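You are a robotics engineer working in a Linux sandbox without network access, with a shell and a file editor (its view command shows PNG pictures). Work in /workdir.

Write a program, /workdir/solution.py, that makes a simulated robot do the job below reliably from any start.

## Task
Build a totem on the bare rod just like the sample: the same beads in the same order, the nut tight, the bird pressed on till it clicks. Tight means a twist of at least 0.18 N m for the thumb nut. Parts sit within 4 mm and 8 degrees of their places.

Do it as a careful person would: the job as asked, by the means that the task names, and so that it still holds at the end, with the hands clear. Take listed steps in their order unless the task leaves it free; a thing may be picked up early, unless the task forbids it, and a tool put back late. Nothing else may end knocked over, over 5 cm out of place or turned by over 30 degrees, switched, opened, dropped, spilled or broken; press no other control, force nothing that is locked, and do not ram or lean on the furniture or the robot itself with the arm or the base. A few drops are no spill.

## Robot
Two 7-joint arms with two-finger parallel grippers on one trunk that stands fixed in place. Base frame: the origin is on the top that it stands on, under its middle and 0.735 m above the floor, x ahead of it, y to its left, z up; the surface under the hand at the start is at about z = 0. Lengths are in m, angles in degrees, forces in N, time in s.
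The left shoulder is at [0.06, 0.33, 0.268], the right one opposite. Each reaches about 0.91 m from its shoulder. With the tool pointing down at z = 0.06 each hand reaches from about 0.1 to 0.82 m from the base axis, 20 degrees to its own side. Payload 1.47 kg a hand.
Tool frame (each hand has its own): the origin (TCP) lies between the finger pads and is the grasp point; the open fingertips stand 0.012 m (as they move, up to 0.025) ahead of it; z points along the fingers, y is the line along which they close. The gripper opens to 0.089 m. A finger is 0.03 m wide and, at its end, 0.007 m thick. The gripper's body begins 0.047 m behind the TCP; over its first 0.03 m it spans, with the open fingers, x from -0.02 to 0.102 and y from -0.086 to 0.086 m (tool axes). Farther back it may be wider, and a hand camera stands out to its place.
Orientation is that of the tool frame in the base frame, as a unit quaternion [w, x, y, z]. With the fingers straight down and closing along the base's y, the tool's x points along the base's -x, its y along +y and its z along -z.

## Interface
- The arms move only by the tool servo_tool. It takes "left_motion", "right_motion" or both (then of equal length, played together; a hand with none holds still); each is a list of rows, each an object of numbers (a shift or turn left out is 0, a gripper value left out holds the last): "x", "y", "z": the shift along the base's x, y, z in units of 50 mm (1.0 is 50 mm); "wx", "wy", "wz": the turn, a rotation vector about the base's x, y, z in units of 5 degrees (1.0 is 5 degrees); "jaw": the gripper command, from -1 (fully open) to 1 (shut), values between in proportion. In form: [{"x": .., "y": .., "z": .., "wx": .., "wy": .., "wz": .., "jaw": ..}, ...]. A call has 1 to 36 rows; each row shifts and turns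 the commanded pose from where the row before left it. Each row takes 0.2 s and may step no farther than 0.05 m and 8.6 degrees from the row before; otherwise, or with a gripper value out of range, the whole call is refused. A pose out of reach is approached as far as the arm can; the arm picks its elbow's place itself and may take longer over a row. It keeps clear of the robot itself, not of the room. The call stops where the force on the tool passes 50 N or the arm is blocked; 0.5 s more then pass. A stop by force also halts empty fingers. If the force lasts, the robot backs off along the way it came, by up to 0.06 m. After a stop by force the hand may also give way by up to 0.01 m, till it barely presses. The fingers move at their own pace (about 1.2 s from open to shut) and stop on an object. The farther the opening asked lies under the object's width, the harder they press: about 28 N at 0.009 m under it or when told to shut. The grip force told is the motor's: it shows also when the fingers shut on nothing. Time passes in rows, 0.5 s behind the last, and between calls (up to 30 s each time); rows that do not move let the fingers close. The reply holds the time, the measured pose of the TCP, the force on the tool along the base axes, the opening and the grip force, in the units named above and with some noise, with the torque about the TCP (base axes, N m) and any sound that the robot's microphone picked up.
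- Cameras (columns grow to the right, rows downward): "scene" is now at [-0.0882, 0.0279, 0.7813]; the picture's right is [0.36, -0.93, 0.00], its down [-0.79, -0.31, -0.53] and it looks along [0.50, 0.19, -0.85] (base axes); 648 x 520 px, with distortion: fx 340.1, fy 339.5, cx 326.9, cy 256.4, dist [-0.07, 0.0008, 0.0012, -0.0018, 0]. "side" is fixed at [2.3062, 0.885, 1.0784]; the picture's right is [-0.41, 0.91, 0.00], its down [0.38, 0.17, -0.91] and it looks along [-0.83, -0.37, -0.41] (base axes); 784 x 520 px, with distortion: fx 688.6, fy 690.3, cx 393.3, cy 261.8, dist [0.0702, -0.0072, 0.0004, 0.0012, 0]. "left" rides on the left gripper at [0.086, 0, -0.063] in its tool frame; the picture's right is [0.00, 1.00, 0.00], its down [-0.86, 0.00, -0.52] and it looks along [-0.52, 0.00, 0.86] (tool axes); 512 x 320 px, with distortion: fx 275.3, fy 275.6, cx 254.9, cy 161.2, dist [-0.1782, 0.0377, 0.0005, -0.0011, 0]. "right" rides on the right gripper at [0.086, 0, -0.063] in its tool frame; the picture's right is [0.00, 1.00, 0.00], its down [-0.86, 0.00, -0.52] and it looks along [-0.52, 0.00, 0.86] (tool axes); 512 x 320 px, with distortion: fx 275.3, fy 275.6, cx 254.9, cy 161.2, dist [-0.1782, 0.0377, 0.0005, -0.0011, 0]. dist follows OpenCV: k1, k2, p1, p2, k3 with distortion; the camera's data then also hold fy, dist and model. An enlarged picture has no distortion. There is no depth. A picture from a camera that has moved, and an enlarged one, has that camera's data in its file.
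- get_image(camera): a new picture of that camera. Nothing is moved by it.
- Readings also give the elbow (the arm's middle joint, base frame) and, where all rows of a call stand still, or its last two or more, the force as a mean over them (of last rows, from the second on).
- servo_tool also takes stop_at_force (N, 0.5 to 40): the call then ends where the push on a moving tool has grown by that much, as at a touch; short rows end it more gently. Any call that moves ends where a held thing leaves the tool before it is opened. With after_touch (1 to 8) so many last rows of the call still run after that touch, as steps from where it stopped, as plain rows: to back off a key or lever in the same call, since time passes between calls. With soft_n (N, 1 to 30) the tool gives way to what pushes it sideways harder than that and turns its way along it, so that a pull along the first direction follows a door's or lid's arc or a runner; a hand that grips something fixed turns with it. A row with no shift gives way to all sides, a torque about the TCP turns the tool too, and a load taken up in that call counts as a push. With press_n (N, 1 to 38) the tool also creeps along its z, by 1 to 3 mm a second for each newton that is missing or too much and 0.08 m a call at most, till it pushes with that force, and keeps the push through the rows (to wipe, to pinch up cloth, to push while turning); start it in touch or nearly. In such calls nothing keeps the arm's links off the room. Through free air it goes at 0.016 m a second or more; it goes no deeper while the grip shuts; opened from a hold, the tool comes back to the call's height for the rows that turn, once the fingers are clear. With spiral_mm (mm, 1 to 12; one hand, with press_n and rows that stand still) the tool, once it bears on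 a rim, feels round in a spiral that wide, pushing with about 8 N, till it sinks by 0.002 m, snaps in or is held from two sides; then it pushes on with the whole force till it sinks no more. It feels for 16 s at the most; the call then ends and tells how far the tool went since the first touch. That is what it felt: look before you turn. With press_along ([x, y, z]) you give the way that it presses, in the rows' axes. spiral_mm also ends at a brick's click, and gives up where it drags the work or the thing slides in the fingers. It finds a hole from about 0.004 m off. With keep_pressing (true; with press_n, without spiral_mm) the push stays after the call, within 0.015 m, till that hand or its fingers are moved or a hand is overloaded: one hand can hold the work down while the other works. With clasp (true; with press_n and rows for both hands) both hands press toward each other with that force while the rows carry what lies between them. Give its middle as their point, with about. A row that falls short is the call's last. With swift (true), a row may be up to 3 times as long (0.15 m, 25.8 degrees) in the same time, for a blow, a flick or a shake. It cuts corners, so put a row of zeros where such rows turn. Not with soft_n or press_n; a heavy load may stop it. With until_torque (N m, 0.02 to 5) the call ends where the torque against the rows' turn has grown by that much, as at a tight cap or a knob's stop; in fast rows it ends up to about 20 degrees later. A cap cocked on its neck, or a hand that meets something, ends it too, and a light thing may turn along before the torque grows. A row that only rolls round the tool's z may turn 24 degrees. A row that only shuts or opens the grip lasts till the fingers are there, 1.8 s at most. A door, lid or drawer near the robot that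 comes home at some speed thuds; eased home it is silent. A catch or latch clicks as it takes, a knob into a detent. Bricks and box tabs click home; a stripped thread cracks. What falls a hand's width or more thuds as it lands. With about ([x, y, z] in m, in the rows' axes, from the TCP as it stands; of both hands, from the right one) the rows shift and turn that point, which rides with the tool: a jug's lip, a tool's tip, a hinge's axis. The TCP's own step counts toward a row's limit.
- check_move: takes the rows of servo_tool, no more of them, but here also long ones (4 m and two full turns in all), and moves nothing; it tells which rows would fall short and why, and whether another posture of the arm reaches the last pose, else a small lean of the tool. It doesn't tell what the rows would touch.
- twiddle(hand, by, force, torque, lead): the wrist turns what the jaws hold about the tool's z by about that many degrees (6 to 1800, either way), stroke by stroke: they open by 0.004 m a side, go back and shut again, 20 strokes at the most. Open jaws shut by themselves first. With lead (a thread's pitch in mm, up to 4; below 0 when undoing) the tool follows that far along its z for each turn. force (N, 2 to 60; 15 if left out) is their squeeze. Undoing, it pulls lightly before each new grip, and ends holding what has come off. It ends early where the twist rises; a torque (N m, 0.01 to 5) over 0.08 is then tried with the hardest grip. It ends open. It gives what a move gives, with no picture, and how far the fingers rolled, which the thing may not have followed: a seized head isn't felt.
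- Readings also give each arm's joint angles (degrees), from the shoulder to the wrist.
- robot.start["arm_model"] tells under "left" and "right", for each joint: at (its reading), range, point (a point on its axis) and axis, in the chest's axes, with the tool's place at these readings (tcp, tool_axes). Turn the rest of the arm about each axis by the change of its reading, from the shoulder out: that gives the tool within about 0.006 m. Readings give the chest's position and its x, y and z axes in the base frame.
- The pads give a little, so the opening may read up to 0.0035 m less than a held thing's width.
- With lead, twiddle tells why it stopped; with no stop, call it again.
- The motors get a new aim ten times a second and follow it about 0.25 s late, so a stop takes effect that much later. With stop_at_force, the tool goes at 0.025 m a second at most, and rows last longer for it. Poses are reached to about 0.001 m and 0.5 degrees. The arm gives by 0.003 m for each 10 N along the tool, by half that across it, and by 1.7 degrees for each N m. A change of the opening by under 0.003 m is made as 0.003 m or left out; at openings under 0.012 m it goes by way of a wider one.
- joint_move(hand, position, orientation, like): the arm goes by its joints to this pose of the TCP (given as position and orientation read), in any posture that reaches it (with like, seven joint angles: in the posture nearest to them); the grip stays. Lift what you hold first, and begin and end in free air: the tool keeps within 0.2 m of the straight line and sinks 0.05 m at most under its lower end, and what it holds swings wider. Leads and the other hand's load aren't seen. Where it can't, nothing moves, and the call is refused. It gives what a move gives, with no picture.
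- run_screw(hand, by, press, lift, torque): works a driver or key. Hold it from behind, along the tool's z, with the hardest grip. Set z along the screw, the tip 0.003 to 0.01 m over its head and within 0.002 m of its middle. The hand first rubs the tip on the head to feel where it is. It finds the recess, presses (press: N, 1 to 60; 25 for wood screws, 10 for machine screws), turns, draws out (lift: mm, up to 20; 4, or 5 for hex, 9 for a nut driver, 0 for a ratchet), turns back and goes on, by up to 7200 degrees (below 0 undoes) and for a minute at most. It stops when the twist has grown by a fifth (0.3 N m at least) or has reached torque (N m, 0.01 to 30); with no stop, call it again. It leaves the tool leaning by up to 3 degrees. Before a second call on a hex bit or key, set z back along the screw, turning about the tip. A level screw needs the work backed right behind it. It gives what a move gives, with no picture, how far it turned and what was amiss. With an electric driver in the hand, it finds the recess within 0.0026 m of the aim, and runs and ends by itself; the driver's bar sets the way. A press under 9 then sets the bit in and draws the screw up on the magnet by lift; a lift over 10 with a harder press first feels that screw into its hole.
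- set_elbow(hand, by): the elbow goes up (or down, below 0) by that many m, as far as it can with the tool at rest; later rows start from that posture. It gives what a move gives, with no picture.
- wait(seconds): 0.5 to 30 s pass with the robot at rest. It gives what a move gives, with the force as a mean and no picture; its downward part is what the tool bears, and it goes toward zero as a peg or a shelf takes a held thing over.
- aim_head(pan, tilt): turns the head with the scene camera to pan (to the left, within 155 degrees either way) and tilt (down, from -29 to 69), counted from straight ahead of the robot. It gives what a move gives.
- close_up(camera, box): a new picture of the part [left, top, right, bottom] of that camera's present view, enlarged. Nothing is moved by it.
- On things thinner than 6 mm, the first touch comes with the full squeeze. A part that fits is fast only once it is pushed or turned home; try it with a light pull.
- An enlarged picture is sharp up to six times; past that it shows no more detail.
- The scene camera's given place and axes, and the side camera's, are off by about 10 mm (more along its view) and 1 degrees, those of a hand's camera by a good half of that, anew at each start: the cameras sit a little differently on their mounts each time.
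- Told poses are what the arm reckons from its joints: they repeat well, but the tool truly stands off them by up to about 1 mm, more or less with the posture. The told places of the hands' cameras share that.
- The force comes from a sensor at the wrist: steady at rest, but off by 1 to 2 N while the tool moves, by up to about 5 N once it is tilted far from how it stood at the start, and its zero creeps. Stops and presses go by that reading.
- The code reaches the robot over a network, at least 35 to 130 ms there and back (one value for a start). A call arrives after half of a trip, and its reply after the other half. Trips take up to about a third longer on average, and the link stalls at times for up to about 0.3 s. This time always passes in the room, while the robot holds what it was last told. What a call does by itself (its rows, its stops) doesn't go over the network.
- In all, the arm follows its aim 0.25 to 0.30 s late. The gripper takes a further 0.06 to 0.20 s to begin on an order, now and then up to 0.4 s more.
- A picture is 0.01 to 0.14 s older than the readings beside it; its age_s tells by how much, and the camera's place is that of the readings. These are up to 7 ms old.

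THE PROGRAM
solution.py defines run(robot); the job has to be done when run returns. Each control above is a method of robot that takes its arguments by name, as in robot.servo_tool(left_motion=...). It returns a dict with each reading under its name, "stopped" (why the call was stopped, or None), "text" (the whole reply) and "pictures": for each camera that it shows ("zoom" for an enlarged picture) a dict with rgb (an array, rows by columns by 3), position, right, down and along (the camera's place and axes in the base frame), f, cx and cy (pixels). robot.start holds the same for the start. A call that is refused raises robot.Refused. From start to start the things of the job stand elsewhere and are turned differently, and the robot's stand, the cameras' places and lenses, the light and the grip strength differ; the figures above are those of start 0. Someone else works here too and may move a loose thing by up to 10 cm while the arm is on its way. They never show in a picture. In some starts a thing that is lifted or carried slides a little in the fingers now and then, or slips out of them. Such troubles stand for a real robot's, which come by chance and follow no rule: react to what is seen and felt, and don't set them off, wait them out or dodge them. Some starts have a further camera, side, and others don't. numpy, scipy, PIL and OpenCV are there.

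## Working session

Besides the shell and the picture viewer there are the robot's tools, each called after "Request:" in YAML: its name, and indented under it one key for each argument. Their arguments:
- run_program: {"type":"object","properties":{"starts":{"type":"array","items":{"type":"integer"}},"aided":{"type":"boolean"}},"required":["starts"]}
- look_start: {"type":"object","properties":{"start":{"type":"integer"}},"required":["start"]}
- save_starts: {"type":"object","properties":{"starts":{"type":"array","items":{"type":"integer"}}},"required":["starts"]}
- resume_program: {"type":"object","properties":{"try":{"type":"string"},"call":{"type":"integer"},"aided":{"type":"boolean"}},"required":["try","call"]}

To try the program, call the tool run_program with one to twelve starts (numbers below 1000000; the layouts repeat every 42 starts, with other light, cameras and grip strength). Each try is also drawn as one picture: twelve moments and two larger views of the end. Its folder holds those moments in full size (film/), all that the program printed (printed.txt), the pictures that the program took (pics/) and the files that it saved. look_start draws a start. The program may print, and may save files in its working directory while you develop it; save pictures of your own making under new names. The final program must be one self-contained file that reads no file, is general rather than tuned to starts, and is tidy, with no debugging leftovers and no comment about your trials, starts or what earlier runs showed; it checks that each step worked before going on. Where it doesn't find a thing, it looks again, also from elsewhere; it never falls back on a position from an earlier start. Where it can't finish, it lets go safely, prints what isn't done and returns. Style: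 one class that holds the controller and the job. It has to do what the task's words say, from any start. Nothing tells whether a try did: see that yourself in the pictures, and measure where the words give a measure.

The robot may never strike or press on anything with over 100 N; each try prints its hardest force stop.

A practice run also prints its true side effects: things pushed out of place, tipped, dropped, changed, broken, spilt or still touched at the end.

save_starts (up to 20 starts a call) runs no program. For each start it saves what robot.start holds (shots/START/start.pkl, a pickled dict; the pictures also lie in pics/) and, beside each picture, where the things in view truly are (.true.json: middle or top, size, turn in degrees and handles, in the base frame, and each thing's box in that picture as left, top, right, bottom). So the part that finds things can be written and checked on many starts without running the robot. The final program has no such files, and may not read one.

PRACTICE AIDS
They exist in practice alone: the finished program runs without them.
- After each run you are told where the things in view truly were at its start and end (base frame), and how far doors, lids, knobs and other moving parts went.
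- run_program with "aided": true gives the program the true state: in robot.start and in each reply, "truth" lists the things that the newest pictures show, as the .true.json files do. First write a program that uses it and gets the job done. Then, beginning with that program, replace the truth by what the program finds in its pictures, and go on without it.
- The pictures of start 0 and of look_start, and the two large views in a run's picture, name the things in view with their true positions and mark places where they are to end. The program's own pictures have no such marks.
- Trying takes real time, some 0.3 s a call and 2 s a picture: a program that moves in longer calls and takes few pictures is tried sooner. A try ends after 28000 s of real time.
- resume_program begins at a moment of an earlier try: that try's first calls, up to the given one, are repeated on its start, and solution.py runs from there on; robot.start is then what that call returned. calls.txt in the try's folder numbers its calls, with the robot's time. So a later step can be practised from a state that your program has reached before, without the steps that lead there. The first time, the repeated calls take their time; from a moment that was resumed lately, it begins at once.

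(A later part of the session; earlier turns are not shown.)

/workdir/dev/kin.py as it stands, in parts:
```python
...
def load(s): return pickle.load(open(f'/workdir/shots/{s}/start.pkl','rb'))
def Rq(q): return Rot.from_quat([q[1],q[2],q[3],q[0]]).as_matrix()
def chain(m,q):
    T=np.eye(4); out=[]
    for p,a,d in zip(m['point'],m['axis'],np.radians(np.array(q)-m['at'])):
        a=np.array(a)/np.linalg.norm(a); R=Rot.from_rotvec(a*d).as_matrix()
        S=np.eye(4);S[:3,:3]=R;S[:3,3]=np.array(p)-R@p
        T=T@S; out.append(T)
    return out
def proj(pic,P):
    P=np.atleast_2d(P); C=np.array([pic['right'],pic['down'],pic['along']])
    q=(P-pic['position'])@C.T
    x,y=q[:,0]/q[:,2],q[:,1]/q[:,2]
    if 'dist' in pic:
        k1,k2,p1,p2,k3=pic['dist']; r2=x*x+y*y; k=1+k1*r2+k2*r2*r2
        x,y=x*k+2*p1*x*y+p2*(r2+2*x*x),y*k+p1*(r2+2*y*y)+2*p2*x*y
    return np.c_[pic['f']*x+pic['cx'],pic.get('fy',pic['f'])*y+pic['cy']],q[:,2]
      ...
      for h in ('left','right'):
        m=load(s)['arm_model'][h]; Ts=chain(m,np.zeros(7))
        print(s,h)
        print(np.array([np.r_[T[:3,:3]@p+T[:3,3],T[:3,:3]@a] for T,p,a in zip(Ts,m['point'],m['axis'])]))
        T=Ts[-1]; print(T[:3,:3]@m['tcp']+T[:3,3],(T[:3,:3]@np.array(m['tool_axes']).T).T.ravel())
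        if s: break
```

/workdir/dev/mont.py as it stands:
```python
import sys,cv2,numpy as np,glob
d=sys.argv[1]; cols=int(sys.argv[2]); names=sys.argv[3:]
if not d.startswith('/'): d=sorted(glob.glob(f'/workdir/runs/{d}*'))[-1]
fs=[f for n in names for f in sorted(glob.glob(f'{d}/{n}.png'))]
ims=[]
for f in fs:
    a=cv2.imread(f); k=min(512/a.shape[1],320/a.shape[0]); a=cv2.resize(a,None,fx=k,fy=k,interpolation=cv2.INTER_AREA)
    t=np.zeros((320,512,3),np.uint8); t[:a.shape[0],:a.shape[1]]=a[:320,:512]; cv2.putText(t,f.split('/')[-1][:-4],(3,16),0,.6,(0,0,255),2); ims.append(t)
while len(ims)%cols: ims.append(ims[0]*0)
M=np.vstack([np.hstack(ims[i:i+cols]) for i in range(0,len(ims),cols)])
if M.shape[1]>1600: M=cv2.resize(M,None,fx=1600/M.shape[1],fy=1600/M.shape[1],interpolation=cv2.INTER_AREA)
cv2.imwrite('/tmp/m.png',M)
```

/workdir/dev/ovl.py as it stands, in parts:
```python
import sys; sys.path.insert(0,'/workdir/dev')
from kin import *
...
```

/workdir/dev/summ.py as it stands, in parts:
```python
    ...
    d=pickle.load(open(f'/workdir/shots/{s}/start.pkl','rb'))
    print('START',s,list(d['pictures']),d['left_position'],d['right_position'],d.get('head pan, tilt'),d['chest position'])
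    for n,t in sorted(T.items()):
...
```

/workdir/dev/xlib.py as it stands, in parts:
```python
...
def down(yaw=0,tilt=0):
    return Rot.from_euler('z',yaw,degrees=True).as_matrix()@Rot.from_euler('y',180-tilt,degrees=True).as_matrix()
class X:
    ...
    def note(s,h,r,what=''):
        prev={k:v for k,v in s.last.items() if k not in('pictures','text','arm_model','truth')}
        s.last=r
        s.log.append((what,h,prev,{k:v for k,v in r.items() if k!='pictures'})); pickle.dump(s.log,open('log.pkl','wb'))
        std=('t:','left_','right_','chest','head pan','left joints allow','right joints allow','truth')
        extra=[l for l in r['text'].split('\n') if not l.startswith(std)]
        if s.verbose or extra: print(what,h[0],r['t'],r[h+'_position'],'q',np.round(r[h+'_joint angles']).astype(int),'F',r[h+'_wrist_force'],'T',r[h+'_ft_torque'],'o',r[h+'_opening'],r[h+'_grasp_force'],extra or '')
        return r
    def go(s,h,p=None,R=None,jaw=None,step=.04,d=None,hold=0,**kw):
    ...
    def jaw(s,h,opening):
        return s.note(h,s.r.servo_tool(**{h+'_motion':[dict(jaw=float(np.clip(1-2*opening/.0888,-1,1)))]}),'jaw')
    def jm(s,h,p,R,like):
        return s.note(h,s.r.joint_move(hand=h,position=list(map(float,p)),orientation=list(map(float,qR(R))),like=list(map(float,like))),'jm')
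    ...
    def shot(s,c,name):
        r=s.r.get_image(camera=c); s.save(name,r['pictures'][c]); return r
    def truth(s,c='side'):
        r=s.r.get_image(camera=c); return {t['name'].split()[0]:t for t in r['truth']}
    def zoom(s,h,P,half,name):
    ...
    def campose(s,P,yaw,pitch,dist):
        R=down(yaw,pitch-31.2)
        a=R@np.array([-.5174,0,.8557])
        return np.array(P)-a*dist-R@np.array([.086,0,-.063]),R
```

View /tmp/m.png

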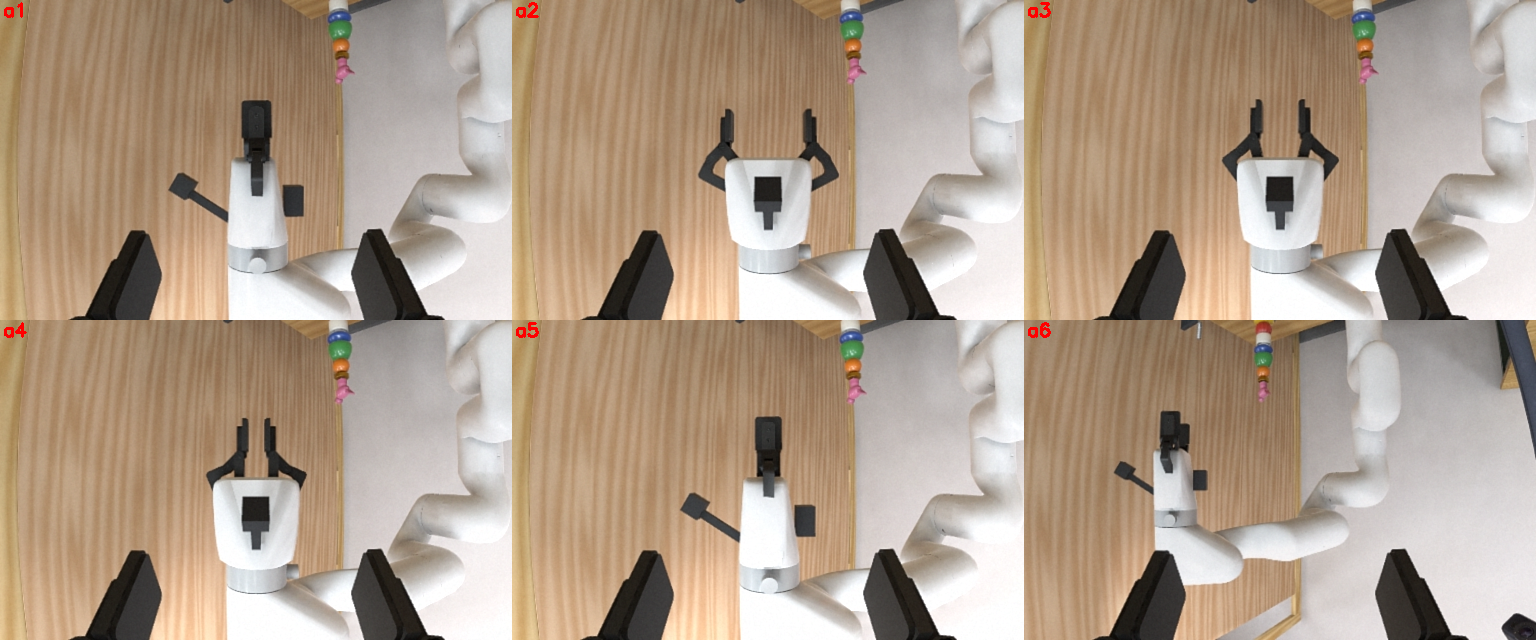

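```bash
cd /workdir; cat > /tmp/r.py <<'E'
import sys; sys.path.insert(0,'/workdir/dev')
from kin import *
out=[]
for n,ax in (('a1',0),('a5',0),('a2',1),('a3',1),('a4',1)):
    pic,st=pickle.load(open(f'/workdir/runs/007_start12/{n}.pkl','rb'))
    p=np.array(st['left_position']);R=Rq(st['left_orientation'])
    a,z=np.meshgrid(np.arange(-.11,.11,.0005) if ax==1 else np.arange(-.08,.12,.0005),np.arange(-.2,.04,.0005))
    P=np.zeros(a.shape+(3,));P[...,ax]=a;P[...,2]=z
    uv,_=proj(pic,P.reshape(-1,3)@R.T+p); uv=uv.reshape(a.shape+(2,)).astype(np.float32)
    im=cv2.remap(pic['rgb'],uv[...,0],uv[...,1],cv2.INTER_CUBIC)
    x0=int(-a[0,0]*2000+.5)
    for v in range(-120,121,20): cv2.line(im,(x0+2*v,0),(x0+2*v,480),(255,0,0) if v==0 else (0,200,0),1)
    for v in range(-200,41,20): cv2.line(im,(0,400+2*v),(440,400+2*v),(255,0,0) if v==0 else (0,200,0),1); cv2.putText(im,str(v),(0,398+2*v),0,.35,(0,0,255))
    out.append(im)
cv2.imwrite('/tmp/m.png',np.hstack(out[:1]+out[2:])[:,:,::-1])
# servo ik
L=pickle.load(open('/workdir/runs/007_start12/log.pkl','rb'))
M=load(12)['arm_model']
def fkj(m,q):
    Ts=chain(m,q); T=Ts[-1]; p=T[:3,:3]@m['tcp']+T[:3,3]; R=T[:3,:3]@np.array(m['tool_axes']).T
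    J=np.zeros((6,7))
    for i,Ti in enumerate(Ts):
        a=Ti[:3,:3]@m['axis'][i]; o=Ti[:3,:3]@m['point'][i]+Ti[:3,3]; J[:3,i]=np.cross(a,p-o); J[3:,i]=a
    return p,R,J
for w,h,a,b in L:
    if w!='go': continue
    q=np.array(a[h+'_joint angles']); q1=np.array(b[h+'_joint angles'])
    p0,R0,_=fkj(M[h],q); p1,R1,_=fkj(M[h],q1); wv=Rot.from_matrix(R1@R0.T).as_rotvec()
    for t in np.r_[np.linspace(0,1,20),1,1,1]:
        p,R,J=fkj(M[h],q); e=np.r_[p0+(p1-p0)*t-p,Rot.from_matrix(Rot.from_rotvec(wv*t).as_matrix()@R0@R.T).as_rotvec()]
        q=q+np.degrees(np.linalg.pinv(J)@e)
    print(h[0],np.round(np.abs(q-q1).max(),1),end='; ')
E
python3 /tmp/r.py
```

```text
l 1.0; r 0.9; l 0.8; l 0.9; l 1.4; r 0.3; l 0.9; l 0.6; l 1.0; l 1.2; l 0.2; l 0.1; l 0.0; l 0.0; l 0.0; l 0.0; l 0.0; l 60.7; l 1.2; l 0.9; l 0.9; l 0.6; l 0.6; l 0.5; l 0.5; l 0.5; l 0.6; l 0.4; l 0.6; l 0.6; l 0.6; l 0.6; l 0.6; l 0.7; l 0.5; l 0.7; l 0.6; l 0.5; l 0.6; l 0.8; l 0.7; l 1.0; l 1.1; l 1.0; l 0.5; l 0.7; l 0.5; l 0.4; l 0.5; l 0.0; l 0.1; l 0.2; l 0.6; l 1.9; 
```

View /tmp/m.png

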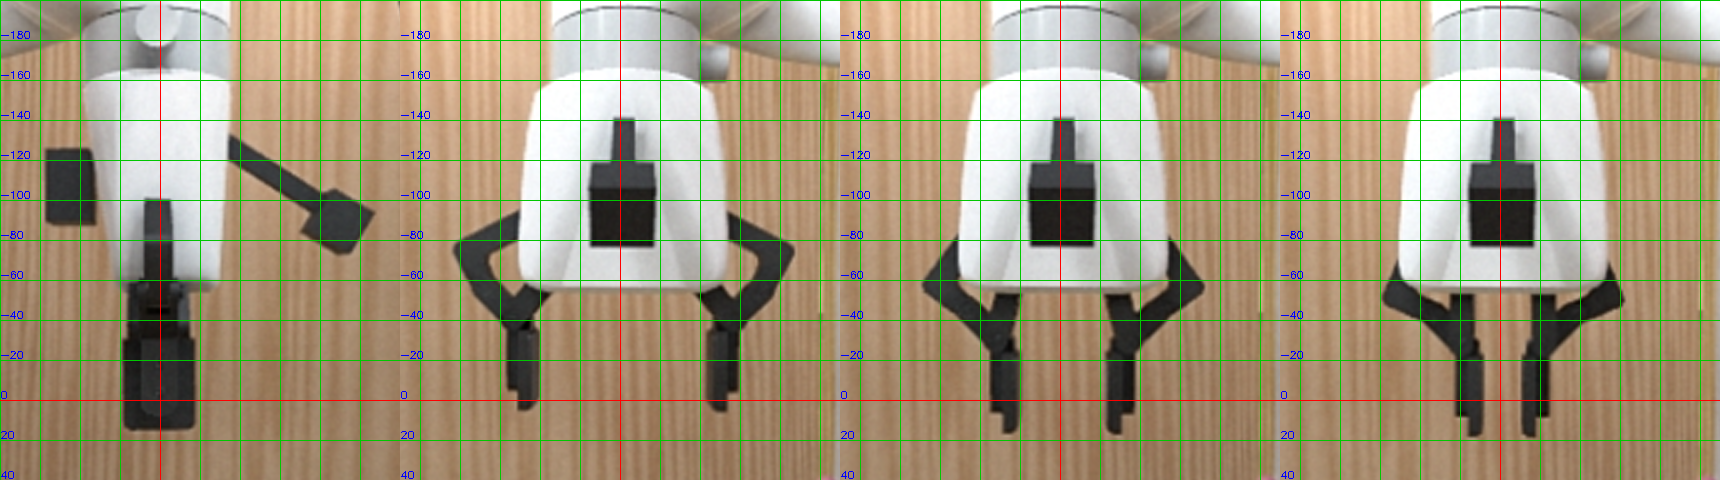

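```bash
cd /workdir; cat >> dev/xlib.py <<'E'
def chain(m,q):
    T=np.eye(4); out=[]
    for p,a,d in zip(m['point'],m['axis'],np.radians(np.array(q)-m['at'])):
        a=np.array(a)/np.linalg.norm(a); R=Rot.from_rotvec(a*d).as_matrix()
        S=np.eye(4);S[:3,:3]=R;S[:3,3]=np.array(p)-R@p
        T=T@S; out.append(T)
    return out
def fkj(m,q):
    Ts=chain(m,q); T=Ts[-1]; p=T[:3,:3]@m['tcp']+T[:3,3]+[0,0,.268]; R=T[:3,:3]@np.array(m['tool_axes']).T
    J=np.zeros((6,7))
    for i,Ti in enumerate(Ts):
        a=Ti[:3,:3]@m['axis'][i]; o=Ti[:3,:3]@m['point'][i]+Ti[:3,3]+[0,0,.268]; J[:3,i]=np.cross(a,p-o); J[3:,i]=a
    return p,R,J
def ik(m,p1,R1,q3=0):
    sg=m['axis'][0][2]; d=np.array(p1)-m['point'][0]
    q=np.array([sg*np.degrees(np.arctan2(d[1],d[0])),0,q3,90,0,90,0.]); best=None
    for q7 in (-120,0,120):
        q_=q.copy(); q_[6]=q7
        for i in range(80):
            p,R,J=fkj(m,q_); e=np.r_[p1-p,Rot.from_matrix(R1@R.T).as_rotvec()]; J[:,2]=0
            q_=q_+np.clip(np.degrees(J.T@np.linalg.solve(J@J.T+1e-4*np.eye(6),e)),-15,15)
        q_[6]=(q_[6]+180)%360-180
        c=np.linalg.norm(e)*1000+abs(q_[4])/100
        if best is None or c<best[0]: best=(c,q_)
    return best[1]
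E
cat > dev/e.py <<'E'
def run(robot):
    x=X(robot); M=robot.start['arm_model']; h='left'
    T={t['name'].split()[0]:t for t in robot.start['truth']}
    print(T['ball'])
    x.go('left',d=[0,0,.11]); x.go('right',d=[0,-.2,.06])
    S=np.array(T['totem']['centre']); S[2]=.288
    p,R=x.campose(S,85,88,.25); x.jm('right',p,R,ik(M['right'],p,R))
    for n in ['drum','melon']:
        B=np.array(T[n]['centre']); R=down(180-20); p=np.r_[B[:2],.42]
        if n=='drum': x.jm(h,p,R,ik(M[h],p,R))
        else: x.go(h,[.58,.15,.40]); R=down(-120); x.go(h,[B[0],B[1],.3],R)
        x.jaw(h,.065)
        x.go(h,np.r_[B[:2],.027],R)
        x.jaw(h,0); x.shot('left',n+'_grip')
        if n=='melon': x.go(h,np.r_[B[:2],.28]); x.go(h,[.55,.16,.34])
        else: x.go(h,np.r_[B[:2],.34])
        x.go(h,np.r_[S[:2],.32]); x.shot('left',n+'_over'); x.zoom('right',S,70,n+'_side')
        x.go(h,np.r_[S[:2],.28],stop_at_force=3); x.shot('left',n+'_on'); x.zoom('right',S,70,n+'_side2')
        x.jaw(h,.065)
        print(x.truth()[n])
        x.go(h,np.r_[S[:2],.38])
E
cat dev/xlib.py dev/e.py > solution.py
```

```text
(no output)
```

Request:
run_program:
  starts: [12]
  aided: true

```text
start 12: the program ran to its end; ended at 49 s after 35 calls; force stops 0; side effects: none; picture: runs/008_start12/film.png
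truly, at the start (base frame, m): totem stand middle [0.462, 0.175, 0.144], turned -139.0 degrees; ball bead middle [0.364, -0.179, 0.02], turned -121.0 degrees; saucer bead middle [0.638, 0.333, 0.009], turned -121.0 degrees; melon bead middle [0.661, 0.121, 0.018], turned -158.0 degrees; drum bead middle [0.347, 0.095, 0.015], turned -139.0 degrees; diamond bead middle [0.495, 0.355, 0.015], turned -150.0 degrees; bell bead middle [0.723, 0.198, 0.017], turned -29.0 degrees; berry bead middle [0.578, 0.29, 0.014], turned -35.0 degrees; thumb nut middle [0.388, 0.281, 0.007], turned 144.0 degrees; bird finial middle [0.487, -0.112, 0.012], turned -67.0 degrees; sample totem middle [0.32, 0.411, 0.163], turned 74.0 degrees; cone bead middle [0.495, -0.014, 0.016], turned 45.0 degrees; barrel bead middle [0.361, -0.021, 0.023], turned 45.0 degrees
truly, at the end (base frame, m): totem stand middle [0.462, 0.175, 0.144], turned -139.0 degrees; ball bead middle [0.364, -0.179, 0.02], turned -121.0 degrees; saucer bead middle [0.638, 0.333, 0.009], turned -121.0 degrees; melon bead middle [0.461, 0.175, 0.093], turned -154.0 degrees; drum bead middle [0.461, 0.176, 0.06], turned -144.0 degrees; diamond bead middle [0.495, 0.355, 0.015], turned -150.0 degrees; bell bead middle [0.723, 0.198, 0.017], turned -29.0 degrees; berry bead middle [0.578, 0.29, 0.014], turned -35.0 degrees; thumb nut middle [0.388, 0.281, 0.007], turned 144.0 degrees; bird finial middle [0.487, -0.112, 0.012], turned -67.0 degrees; barrel bead middle [0.361, -0.021, 0.023], turned 45.0 degrees; cone bead middle [0.495, -0.014, 0.016], turned 45.0 degrees; sample totem middle [0.32, 0.411, 0.163], turned 74.0 degrees
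3467, 0.0951, 0.0268] q [ 35   6   4 150  -1  24  20] F [-0.2, 0.1, -0.7] T [-0.03, -0.03, 0.0] o 0.0649 0.2 
jaw l 18.4 [0.3466, 0.095, 0.027] q [ 35   6   4 150  -1  24  20] F [0.1, 0.5, -0.5] T [-0.08, 0.03, 0.0] o 0.0407 27.8 
go l 20.8 [0.3466, 0.0951, 0.339] q [ 37 -21   2 120   1  81  19] F [0.0, 0.8, -1.1] T [-0.12, 0.01, -0.01] o 0.0407 27.4 
go l 23.0 [0.462, 0.1741, 0.3213] q [ 30 -10  -8 112  -1  77   3] F [0.0, 0.5, -0.4] T [-0.08, 0.01, 0.01] o 0.0407 27.4 
go l 26.3 [0.4625, 0.1754, 0.2793] q [ 30  -9  -8 118  -1  71   2] F [-0.9, -0.5, -0.6] T [0.04, 0.05, 0.0] o 0.0407 27.6 
jaw l 28.0 [0.4625, 0.1754, 0.2792] q [ 30  -9  -8 118  -1  71   2] F [0.2, -0.2, -0.3] T [0.01, 0.05, 0.01] o 0.0655 0.2 ['heard: thud']
{'name': 'drum bead', 'centre': [0.461, 0.176, 0.06], 'size': [0.041, 0.041, 0.03], 'yaw': -144.0, 'tilt': 0, 'foot_top_z': [0.045, 0.075]}
go l 29.3 [0.4614, 0.1751, 0.3804] q [ 29  -9  -8 101  -1  87   2] F [0.1, 0.1, -0.8] T [-0.02, 0.02, -0.01] o 0.0655 0.2 
go l 30.9 [0.5804, 0.1498, 0.3997] q [26 19 -9 64  3 97 -2] F [0.2, -0.1, -0.6] T [0.0, 0.04, 0.01] o 0.0655 0.1 
go l 33.5 [0.661, 0.1217, 0.2996] q [ 30  38 -22  53  13  91  73] F [-0.2, 0.0, -0.4] T [-0.01, -0.04, 0.0] o 0.0655 0.0 
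jaw l 34.4 [0.6608, 0.1217, 0.2996] q [ 30  38 -22  53  13  91  73] F [-0.4, -0.1, -0.6] T [0.01, -0.06, 0.0] o 0.0655 0.1 
go l 36.6 [0.6612, 0.1209, 0.0269] q [ 32  48 -17  84  17  51  70] F [0.3, -0.2, -0.5] T [0.02, 0.04, -0.01] o 0.0655 0.2 
jaw l 38.5 [0.6612, 0.1208, 0.028] q [ 32  47 -17  84  17  51  70] F [0.3, -0.2, -0.2] T [0.02, 0.05, 0.0] o 0.0465 27.7 
go l 40.9 [0.6608, 0.1205, 0.2803] q [ 32  36 -22  60  13  86  73] F [0.1, -0.2, -1.1] T [0.01, 0.01, -0.01] o 0.0465 27.2 
go l 42.4 [0.5502, 0.1601, 0.3401] q [ 40   8 -23  89   4  83  77] F [0.1, -0.1, -1.1] T [0.0, 0.02, 0.0] o 0.0465 26.9 
go l 43.7 [0.4614, 0.1748, 0.3186] q [ 42 -10 -19 113  -3  77  84] F [0.1, 0.1, -1.1] T [-0.02, 0.02, 0.0] o 0.0465 27.6 
go l 46.1 [0.4625, 0.1753, 0.2803] q [ 42 -10 -19 118  -3  71  84] F [-0.1, 0.3, -0.9] T [-0.05, -0.01, 0.01] o 0.0465 27.3 
jaw l 47.6 [0.4625, 0.1752, 0.2806] q [ 42 -10 -19 118  -3  71  84] F [-0.2, -0.1, -0.2] T [0.01, -0.02, 0.0] o 0.0651 0.0 ['heard: thud']
{'name': 'melon bead', 'centre': [0.461, 0.175, 0.093], 'size': [0.047, 0.047, 0.036], 'yaw': -154.0, 'tilt': 0, 'foot_top_z': [0.075, 0.111]}
go l 49.0 [0.462, 0.1749, 0.3798] q [ 41  -9 -18 102  -3  87  84] F [0.2, -0.1, -0.6] T [0.0, 0.03, -0.01] o 0.0651 0.0
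```

```bash
cd /workdir; python3 dev/mont.py 008 3 drum_grip drum_over drum_on melon_over melon_side melon_side2
```

```text
(no output)
```

View /tmp/m.png

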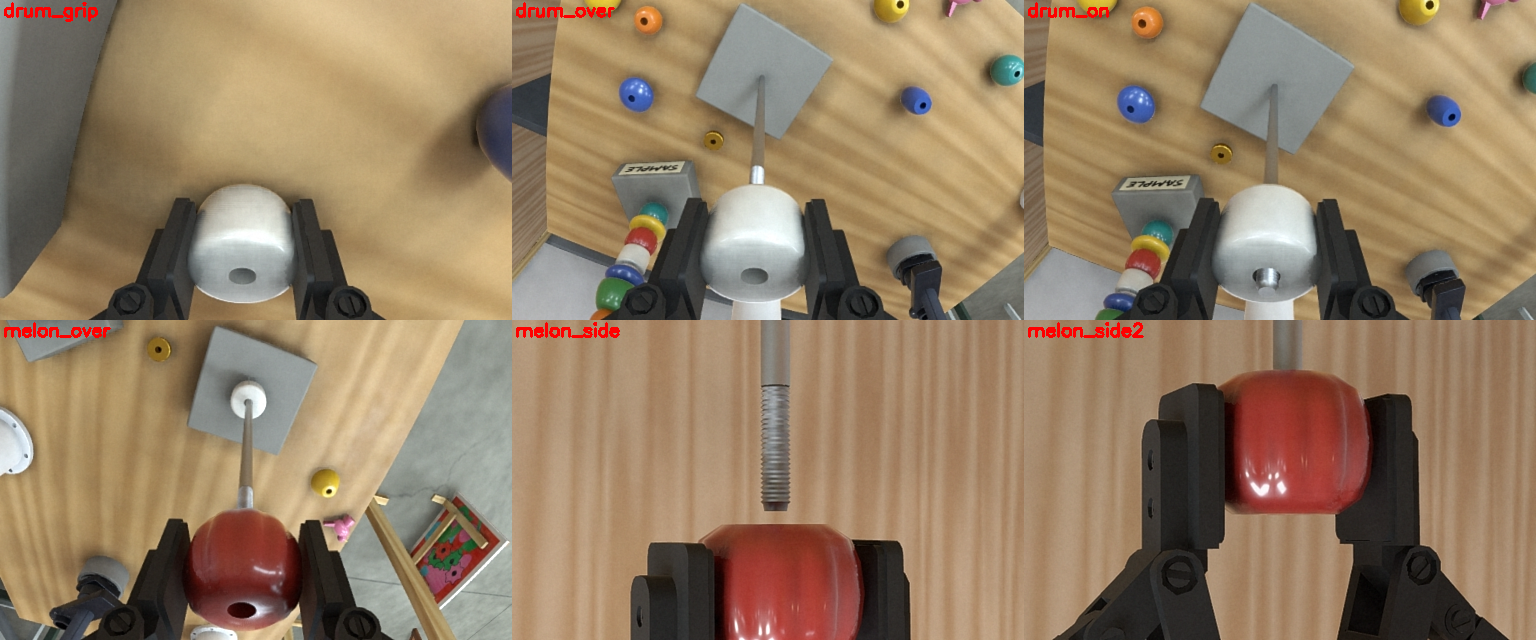

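```bash
cd /workdir; cat > dev/e.py <<'E'
def run(robot):
    x=X(robot); M=robot.start['arm_model']; h='right'; x.verbose=False
    x.go('right',[.5,-.33,.42])
    S=np.array([.105,.196,.3])
    p,R=x.campose(S,91+20,90,.26); q=ik(M[h],p,R); print(q); x.jm(h,p,R,q); print(x.last['right_joint angles'])
    for i,z in enumerate((.3,.265,.215,.168,.12,.085)):
        S[2]=z; x.go(h,*x.campose(S,111,90,.26)); x.zoom(h,S,64 if i>1 else 56,f's{i}')
    S[2]=.3; x.go(h,*x.campose(S,111,90,.26))
    x.go(h,d=[0,0,.1]); x.go(h,*x.campose(S+[0,0,.0],135,60,.36)); x.zoom(h,S,43,'s6')
    x.go(h,[.4,-.15,.42],down(90,20))
    B=np.array([.576,.155,.012])
    p,R=x.campose(B,100,0,.25); x.jm(h,p+[0,-.2,.2],R,ik(M[h],p+[0,-.2,.2],R)); x.go(h,p+[0,-.03,.03],R); x.zoom(h,B,60,'b0')
    x.go(h,*x.campose(B,110,50,.25)); x.zoom(h,B,60,'b1')
    C=np.array([.56,.04,.016])
    x.go(h,*x.campose(C,110,70,.22)); x.zoom(h,C,60,'c0');  x.zoom(h,B,43,'b2'); x.zoom(h,[.47,-.06,.023],90,'c1')
    C=np.array([.47,-.06,.023])
    x.go(h,*x.campose(C,110,72,.22)); x.zoom(h,C,64,'c2'); x.shot(h,'c3')
E
cat dev/xlib.py dev/e.py > solution.py
```

```text
(no output)
```

Request:
run_program:
  starts: [0]

```text
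start 0: the program crashed; ended at 21 s after 20 calls; force stops 0; side effects: none; picture: runs/009_start0/film.png
truly, at the start (base frame, m): totem stand middle [0.339, 0.158, 0.144], turned -91.0 degrees; ball bead middle [0.47, 0.013, 0.02], turned 29.0 degrees; saucer bead middle [0.477, 0.2, 0.009], turned 7.0 degrees; melon bead middle [0.387, 0.281, 0.018], turned 13.0 degrees; drum bead middle [0.248, -0.004, 0.015], turned -17.0 degrees; diamond bead middle [0.472, 0.111, 0.015], turned -104.0 degrees; bell bead middle [0.552, 0.381, 0.017], turned 34.0 degrees; berry bead middle [0.381, 0.002, 0.014], turned -138.0 degrees; thumb nut middle [0.226, 0.185, 0.007], turned -20.0 degrees; bird finial middle [0.576, 0.155, 0.012], turned 113.0 degrees; barrel bead middle [0.47, -0.06, 0.023], turned 90.0 degrees; cone bead middle [0.56, 0.04, 0.016], turned 90.0 degrees; sample totem middle [0.105, 0.196, 0.163], turned 91.0 degrees
truly, at the end (base frame, m): totem stand middle [0.339, 0.158, 0.144], turned -91.0 degrees; ball bead middle [0.47, 0.013, 0.02], turned 29.0 degrees; saucer bead middle [0.477, 0.2, 0.009], turned 7.0 degrees; melon bead middle [0.387, 0.281, 0.018], turned 13.0 degrees; drum bead middle [0.248, -0.004, 0.015], turned -17.0 degrees; diamond bead middle [0.472, 0.111, 0.015], turned -104.0 degrees; bell bead middle [0.552, 0.381, 0.017], turned 34.0 degrees; berry bead middle [0.381, 0.002, 0.014], turned -138.0 degrees; thumb nut middle [0.226, 0.185, 0.007], turned -20.0 degrees; bird finial middle [0.576, 0.155, 0.012], turned 113.0 degrees; barrel bead middle [0.47, -0.06, 0.023], turned 90.0 degrees; sample totem middle [0.105, 0.196, 0.163], turned 91.0 degrees
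[ 54.8327 -43.1024   0.     153.4881  65.7693  51.1864  87.9691]
[53.4, -43.1, 0.8, 153.4, 66.5, 52.1, 87.4]
Traceback (most recent call last):
  File "solution.py", line 92, in run
    p,R=x.campose(B,100,0,.25); x.jm(h,p+[0,-.2,.2],R,ik(M[h],p+[0,-.2,.2],R)); x.go(h,p+[0,-.03,.03],R); x.zoom(h,B,60,'b0')
                                ~~~~^^^^^^^^^^^^^^^^^^^^^^^^^^^^^^^^^^^^^^^^^^
  File "solution.py", line 33, in jm
    return s.note(h,s.r.joint_move(hand=h,position=list(map(float,p)),orientation=list(map(float,qR(R))),like=list(map(float,like))),'jm')
                    ~~~~~~~~~~~~~~^^^^^^^^^^^^^^^^^^^^^^^^^^^^^^^^^^^^^^^^^^^^^^^^^^^^^^^^^^^^^^^^^^^^^^^^^^^^^^^^^^^^^^^^^^^^^^^^^^
Refused: it found no way there; nothing moved
```

```bash
cd /workdir; cat > dev/e.py <<'E'
def run(robot):
    x=X(robot); M=robot.start['arm_model']; h='right'; x.verbose=False
    x.go('right',[.5,-.33,.42])
    p=np.array([.42,-.15,.35]); R=down(150,0); x.jm(h,p,R,ik(M[h],p,R))
    B=np.array([.576,.155,.012])
    p,R=x.campose(B,203,0,.2); x.go(h,p+[0,-.05,.1],down(180,-15)); x.go(h,p,R); x.zoom(h,B,72,'b0')
    x.go(h,[.55,-.05,.2],down(150,0))
    x.go(h,*x.campose(B,110,50,.25)); x.zoom(h,B,60,'b1')
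    C=np.array([.56,.04,.016])
    x.go(h,*x.campose(C,110,70,.22)); x.zoom(h,C,60,'c0');  x.zoom(h,B,43,'b2'); x.zoom(h,[.47,-.06,.023],90,'c1')
    C=np.array([.47,-.06,.023])
    x.go(h,*x.campose(C,110,72,.22)); x.zoom(h,C,64,'c2'); x.shot(h,'c3')
E
cat dev/xlib.py dev/e.py > solution.py
```

```text
(no output)
```

Request:
run_program:
  starts: [0]

```text
start 0: the program ran to its end; ended at 21 s after 15 calls; force stops 0; side effects: none; picture: runs/010_start0/film.png
truly, at the start (base frame, m): totem stand middle [0.339, 0.158, 0.144], turned -91.0 degrees; ball bead middle [0.47, 0.013, 0.02], turned 29.0 degrees; saucer bead middle [0.477, 0.2, 0.009], turned 7.0 degrees; melon bead middle [0.387, 0.281, 0.018], turned 13.0 degrees; drum bead middle [0.248, -0.004, 0.015], turned -17.0 degrees; diamond bead middle [0.472, 0.111, 0.015], turned -104.0 degrees; bell bead middle [0.552, 0.381, 0.017], turned 34.0 degrees; berry bead middle [0.381, 0.002, 0.014], turned -138.0 degrees; thumb nut middle [0.226, 0.185, 0.007], turned -20.0 degrees; bird finial middle [0.576, 0.155, 0.012], turned 113.0 degrees; barrel bead middle [0.47, -0.06, 0.023], turned 90.0 degrees; cone bead middle [0.56, 0.04, 0.016], turned 90.0 degrees; sample totem middle [0.105, 0.196, 0.163], turned 91.0 degrees
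truly, at the end (base frame, m): totem stand middle [0.339, 0.158, 0.144], turned -91.0 degrees; ball bead middle [0.47, 0.013, 0.02], turned 29.0 degrees; saucer bead middle [0.477, 0.2, 0.009], turned 7.0 degrees; melon bead middle [0.387, 0.281, 0.018], turned 13.0 degrees; drum bead middle [0.248, -0.004, 0.015], turned -17.0 degrees; diamond bead middle [0.472, 0.111, 0.015], turned -104.0 degrees; bell bead middle [0.552, 0.381, 0.017], turned 34.0 degrees; berry bead middle [0.381, 0.002, 0.014], turned -138.0 degrees; thumb nut middle [0.226, 0.185, 0.007], turned -20.0 degrees; bird finial middle [0.576, 0.155, 0.012], turned 113.0 degrees; barrel bead middle [0.47, -0.06, 0.023], turned 90.0 degrees; cone bead middle [0.56, 0.04, 0.016], turned 90.0 degrees; sample totem middle [0.105, 0.196, 0.163], turned 91.0 degrees
```

```bash
cd /workdir; mkdir -p dev/shape; cp runs/009_start0/s?.p* runs/010_start0/[bc]?.p* dev/shape/; python3 dev/mont.py /workdir/dev/shape 3 s0 s1 s2 s3 s4 s5 s6 b0 b1 b2 c0 c2
```

```text
(no output)
```

View /tmp/m.png

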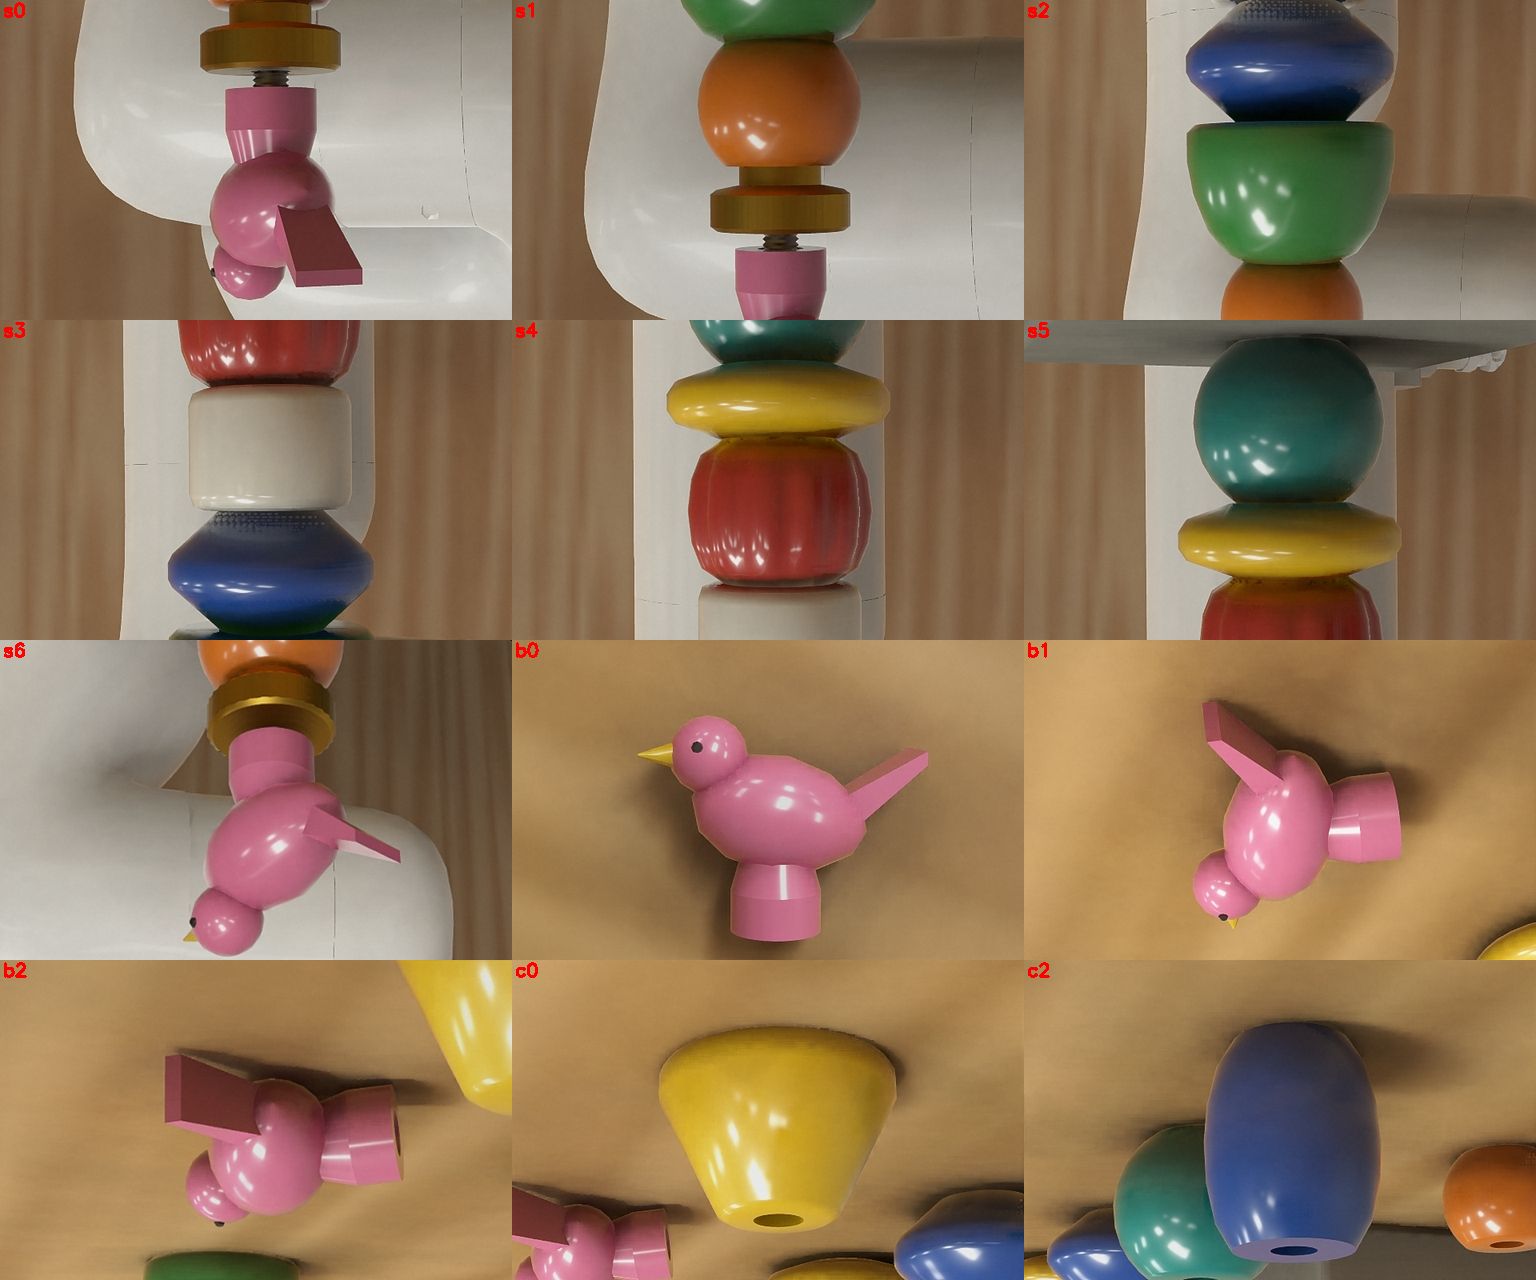

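```bash
cd /workdir; cat > /tmp/r.py <<'E'
import sys; sys.path.insert(0,'/workdir/dev')
from kin import *
def rect(n,O,ex,ez,xr,zr,k=10):
    pic,st=pickle.load(open(f'/workdir/dev/shape/{n}.pkl','rb'))
    a,z=np.meshgrid(np.arange(xr[0],xr[1],1/k),np.arange(zr[1],zr[0],-1/k))
    P=np.array(O)+a[...,None]*.001*np.array(ex)+z[...,None]*.001*np.array(ez)
    uv,_=proj(pic,P.reshape(-1,3)); uv=uv.reshape(a.shape+(2,)).astype(np.float32)
    im=cv2.remap(pic['rgb'],uv[...,0],uv[...,1],cv2.INTER_CUBIC)
    return im
def grid(im,xr,zr,k=10):
    g=im.copy()
    for v in range(-100,100,5): cv2.line(g,(int((v-xr[0])*k),0),(int((v-xr[0])*k),3000),(255,255,255) if v%10==0 else (0,0,0),1)
    for v in range(-100,400,5): cv2.line(g,(0,int((zr[1]-v)*k)),(3000,int((zr[1]-v)*k)),(255,255,255) if v%10==0 else (0,0,0),1)
    im=cv2.addWeighted(im,.65,g,.35,0)
    for v in range(-100,400,10): cv2.putText(im,str(v),(0,int((zr[1]-v)*k)-2),0,.45,(0,255,255))
    for v in range(-100,100,10): cv2.putText(im,str(v),(int((v-xr[0])*k)+2,12),0,.45,(0,255,255))
    return im
a=np.radians(111); ex=[np.sin(a),-np.cos(a),0]
S=np.array([.105,.196,0])
k=8
col=[]
for n,z0,z1 in (('s0',282,332),('s1',236,282),('s2',186,236),('s3',140,186),('s4',92,140),('s5',40,92)):
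    col.append(grid(rect(n,S,ex,[0,0,1],(-35,35),(z0,z1),k),(-35,35),(z0,z1),k))
A=np.vstack(col[:3]);B=np.vstack(col[3:])
y=np.radians(113)
b=grid(rect('b0',[.576,.155,.012],[np.cos(y),np.sin(y),0],[-np.sin(y),np.cos(y),0],(-40,40),(-35,35),k),(-40,40),(-35,35),k)
C=np.zeros((A.shape[0],b.shape[1],3),np.uint8); C[:b.shape[0]]=b
cv2.imwrite('/tmp/m.png',np.hstack([A,B,C])[:,:,::-1])
E
python3 /tmp/r.py
```

```text
(no output)
```

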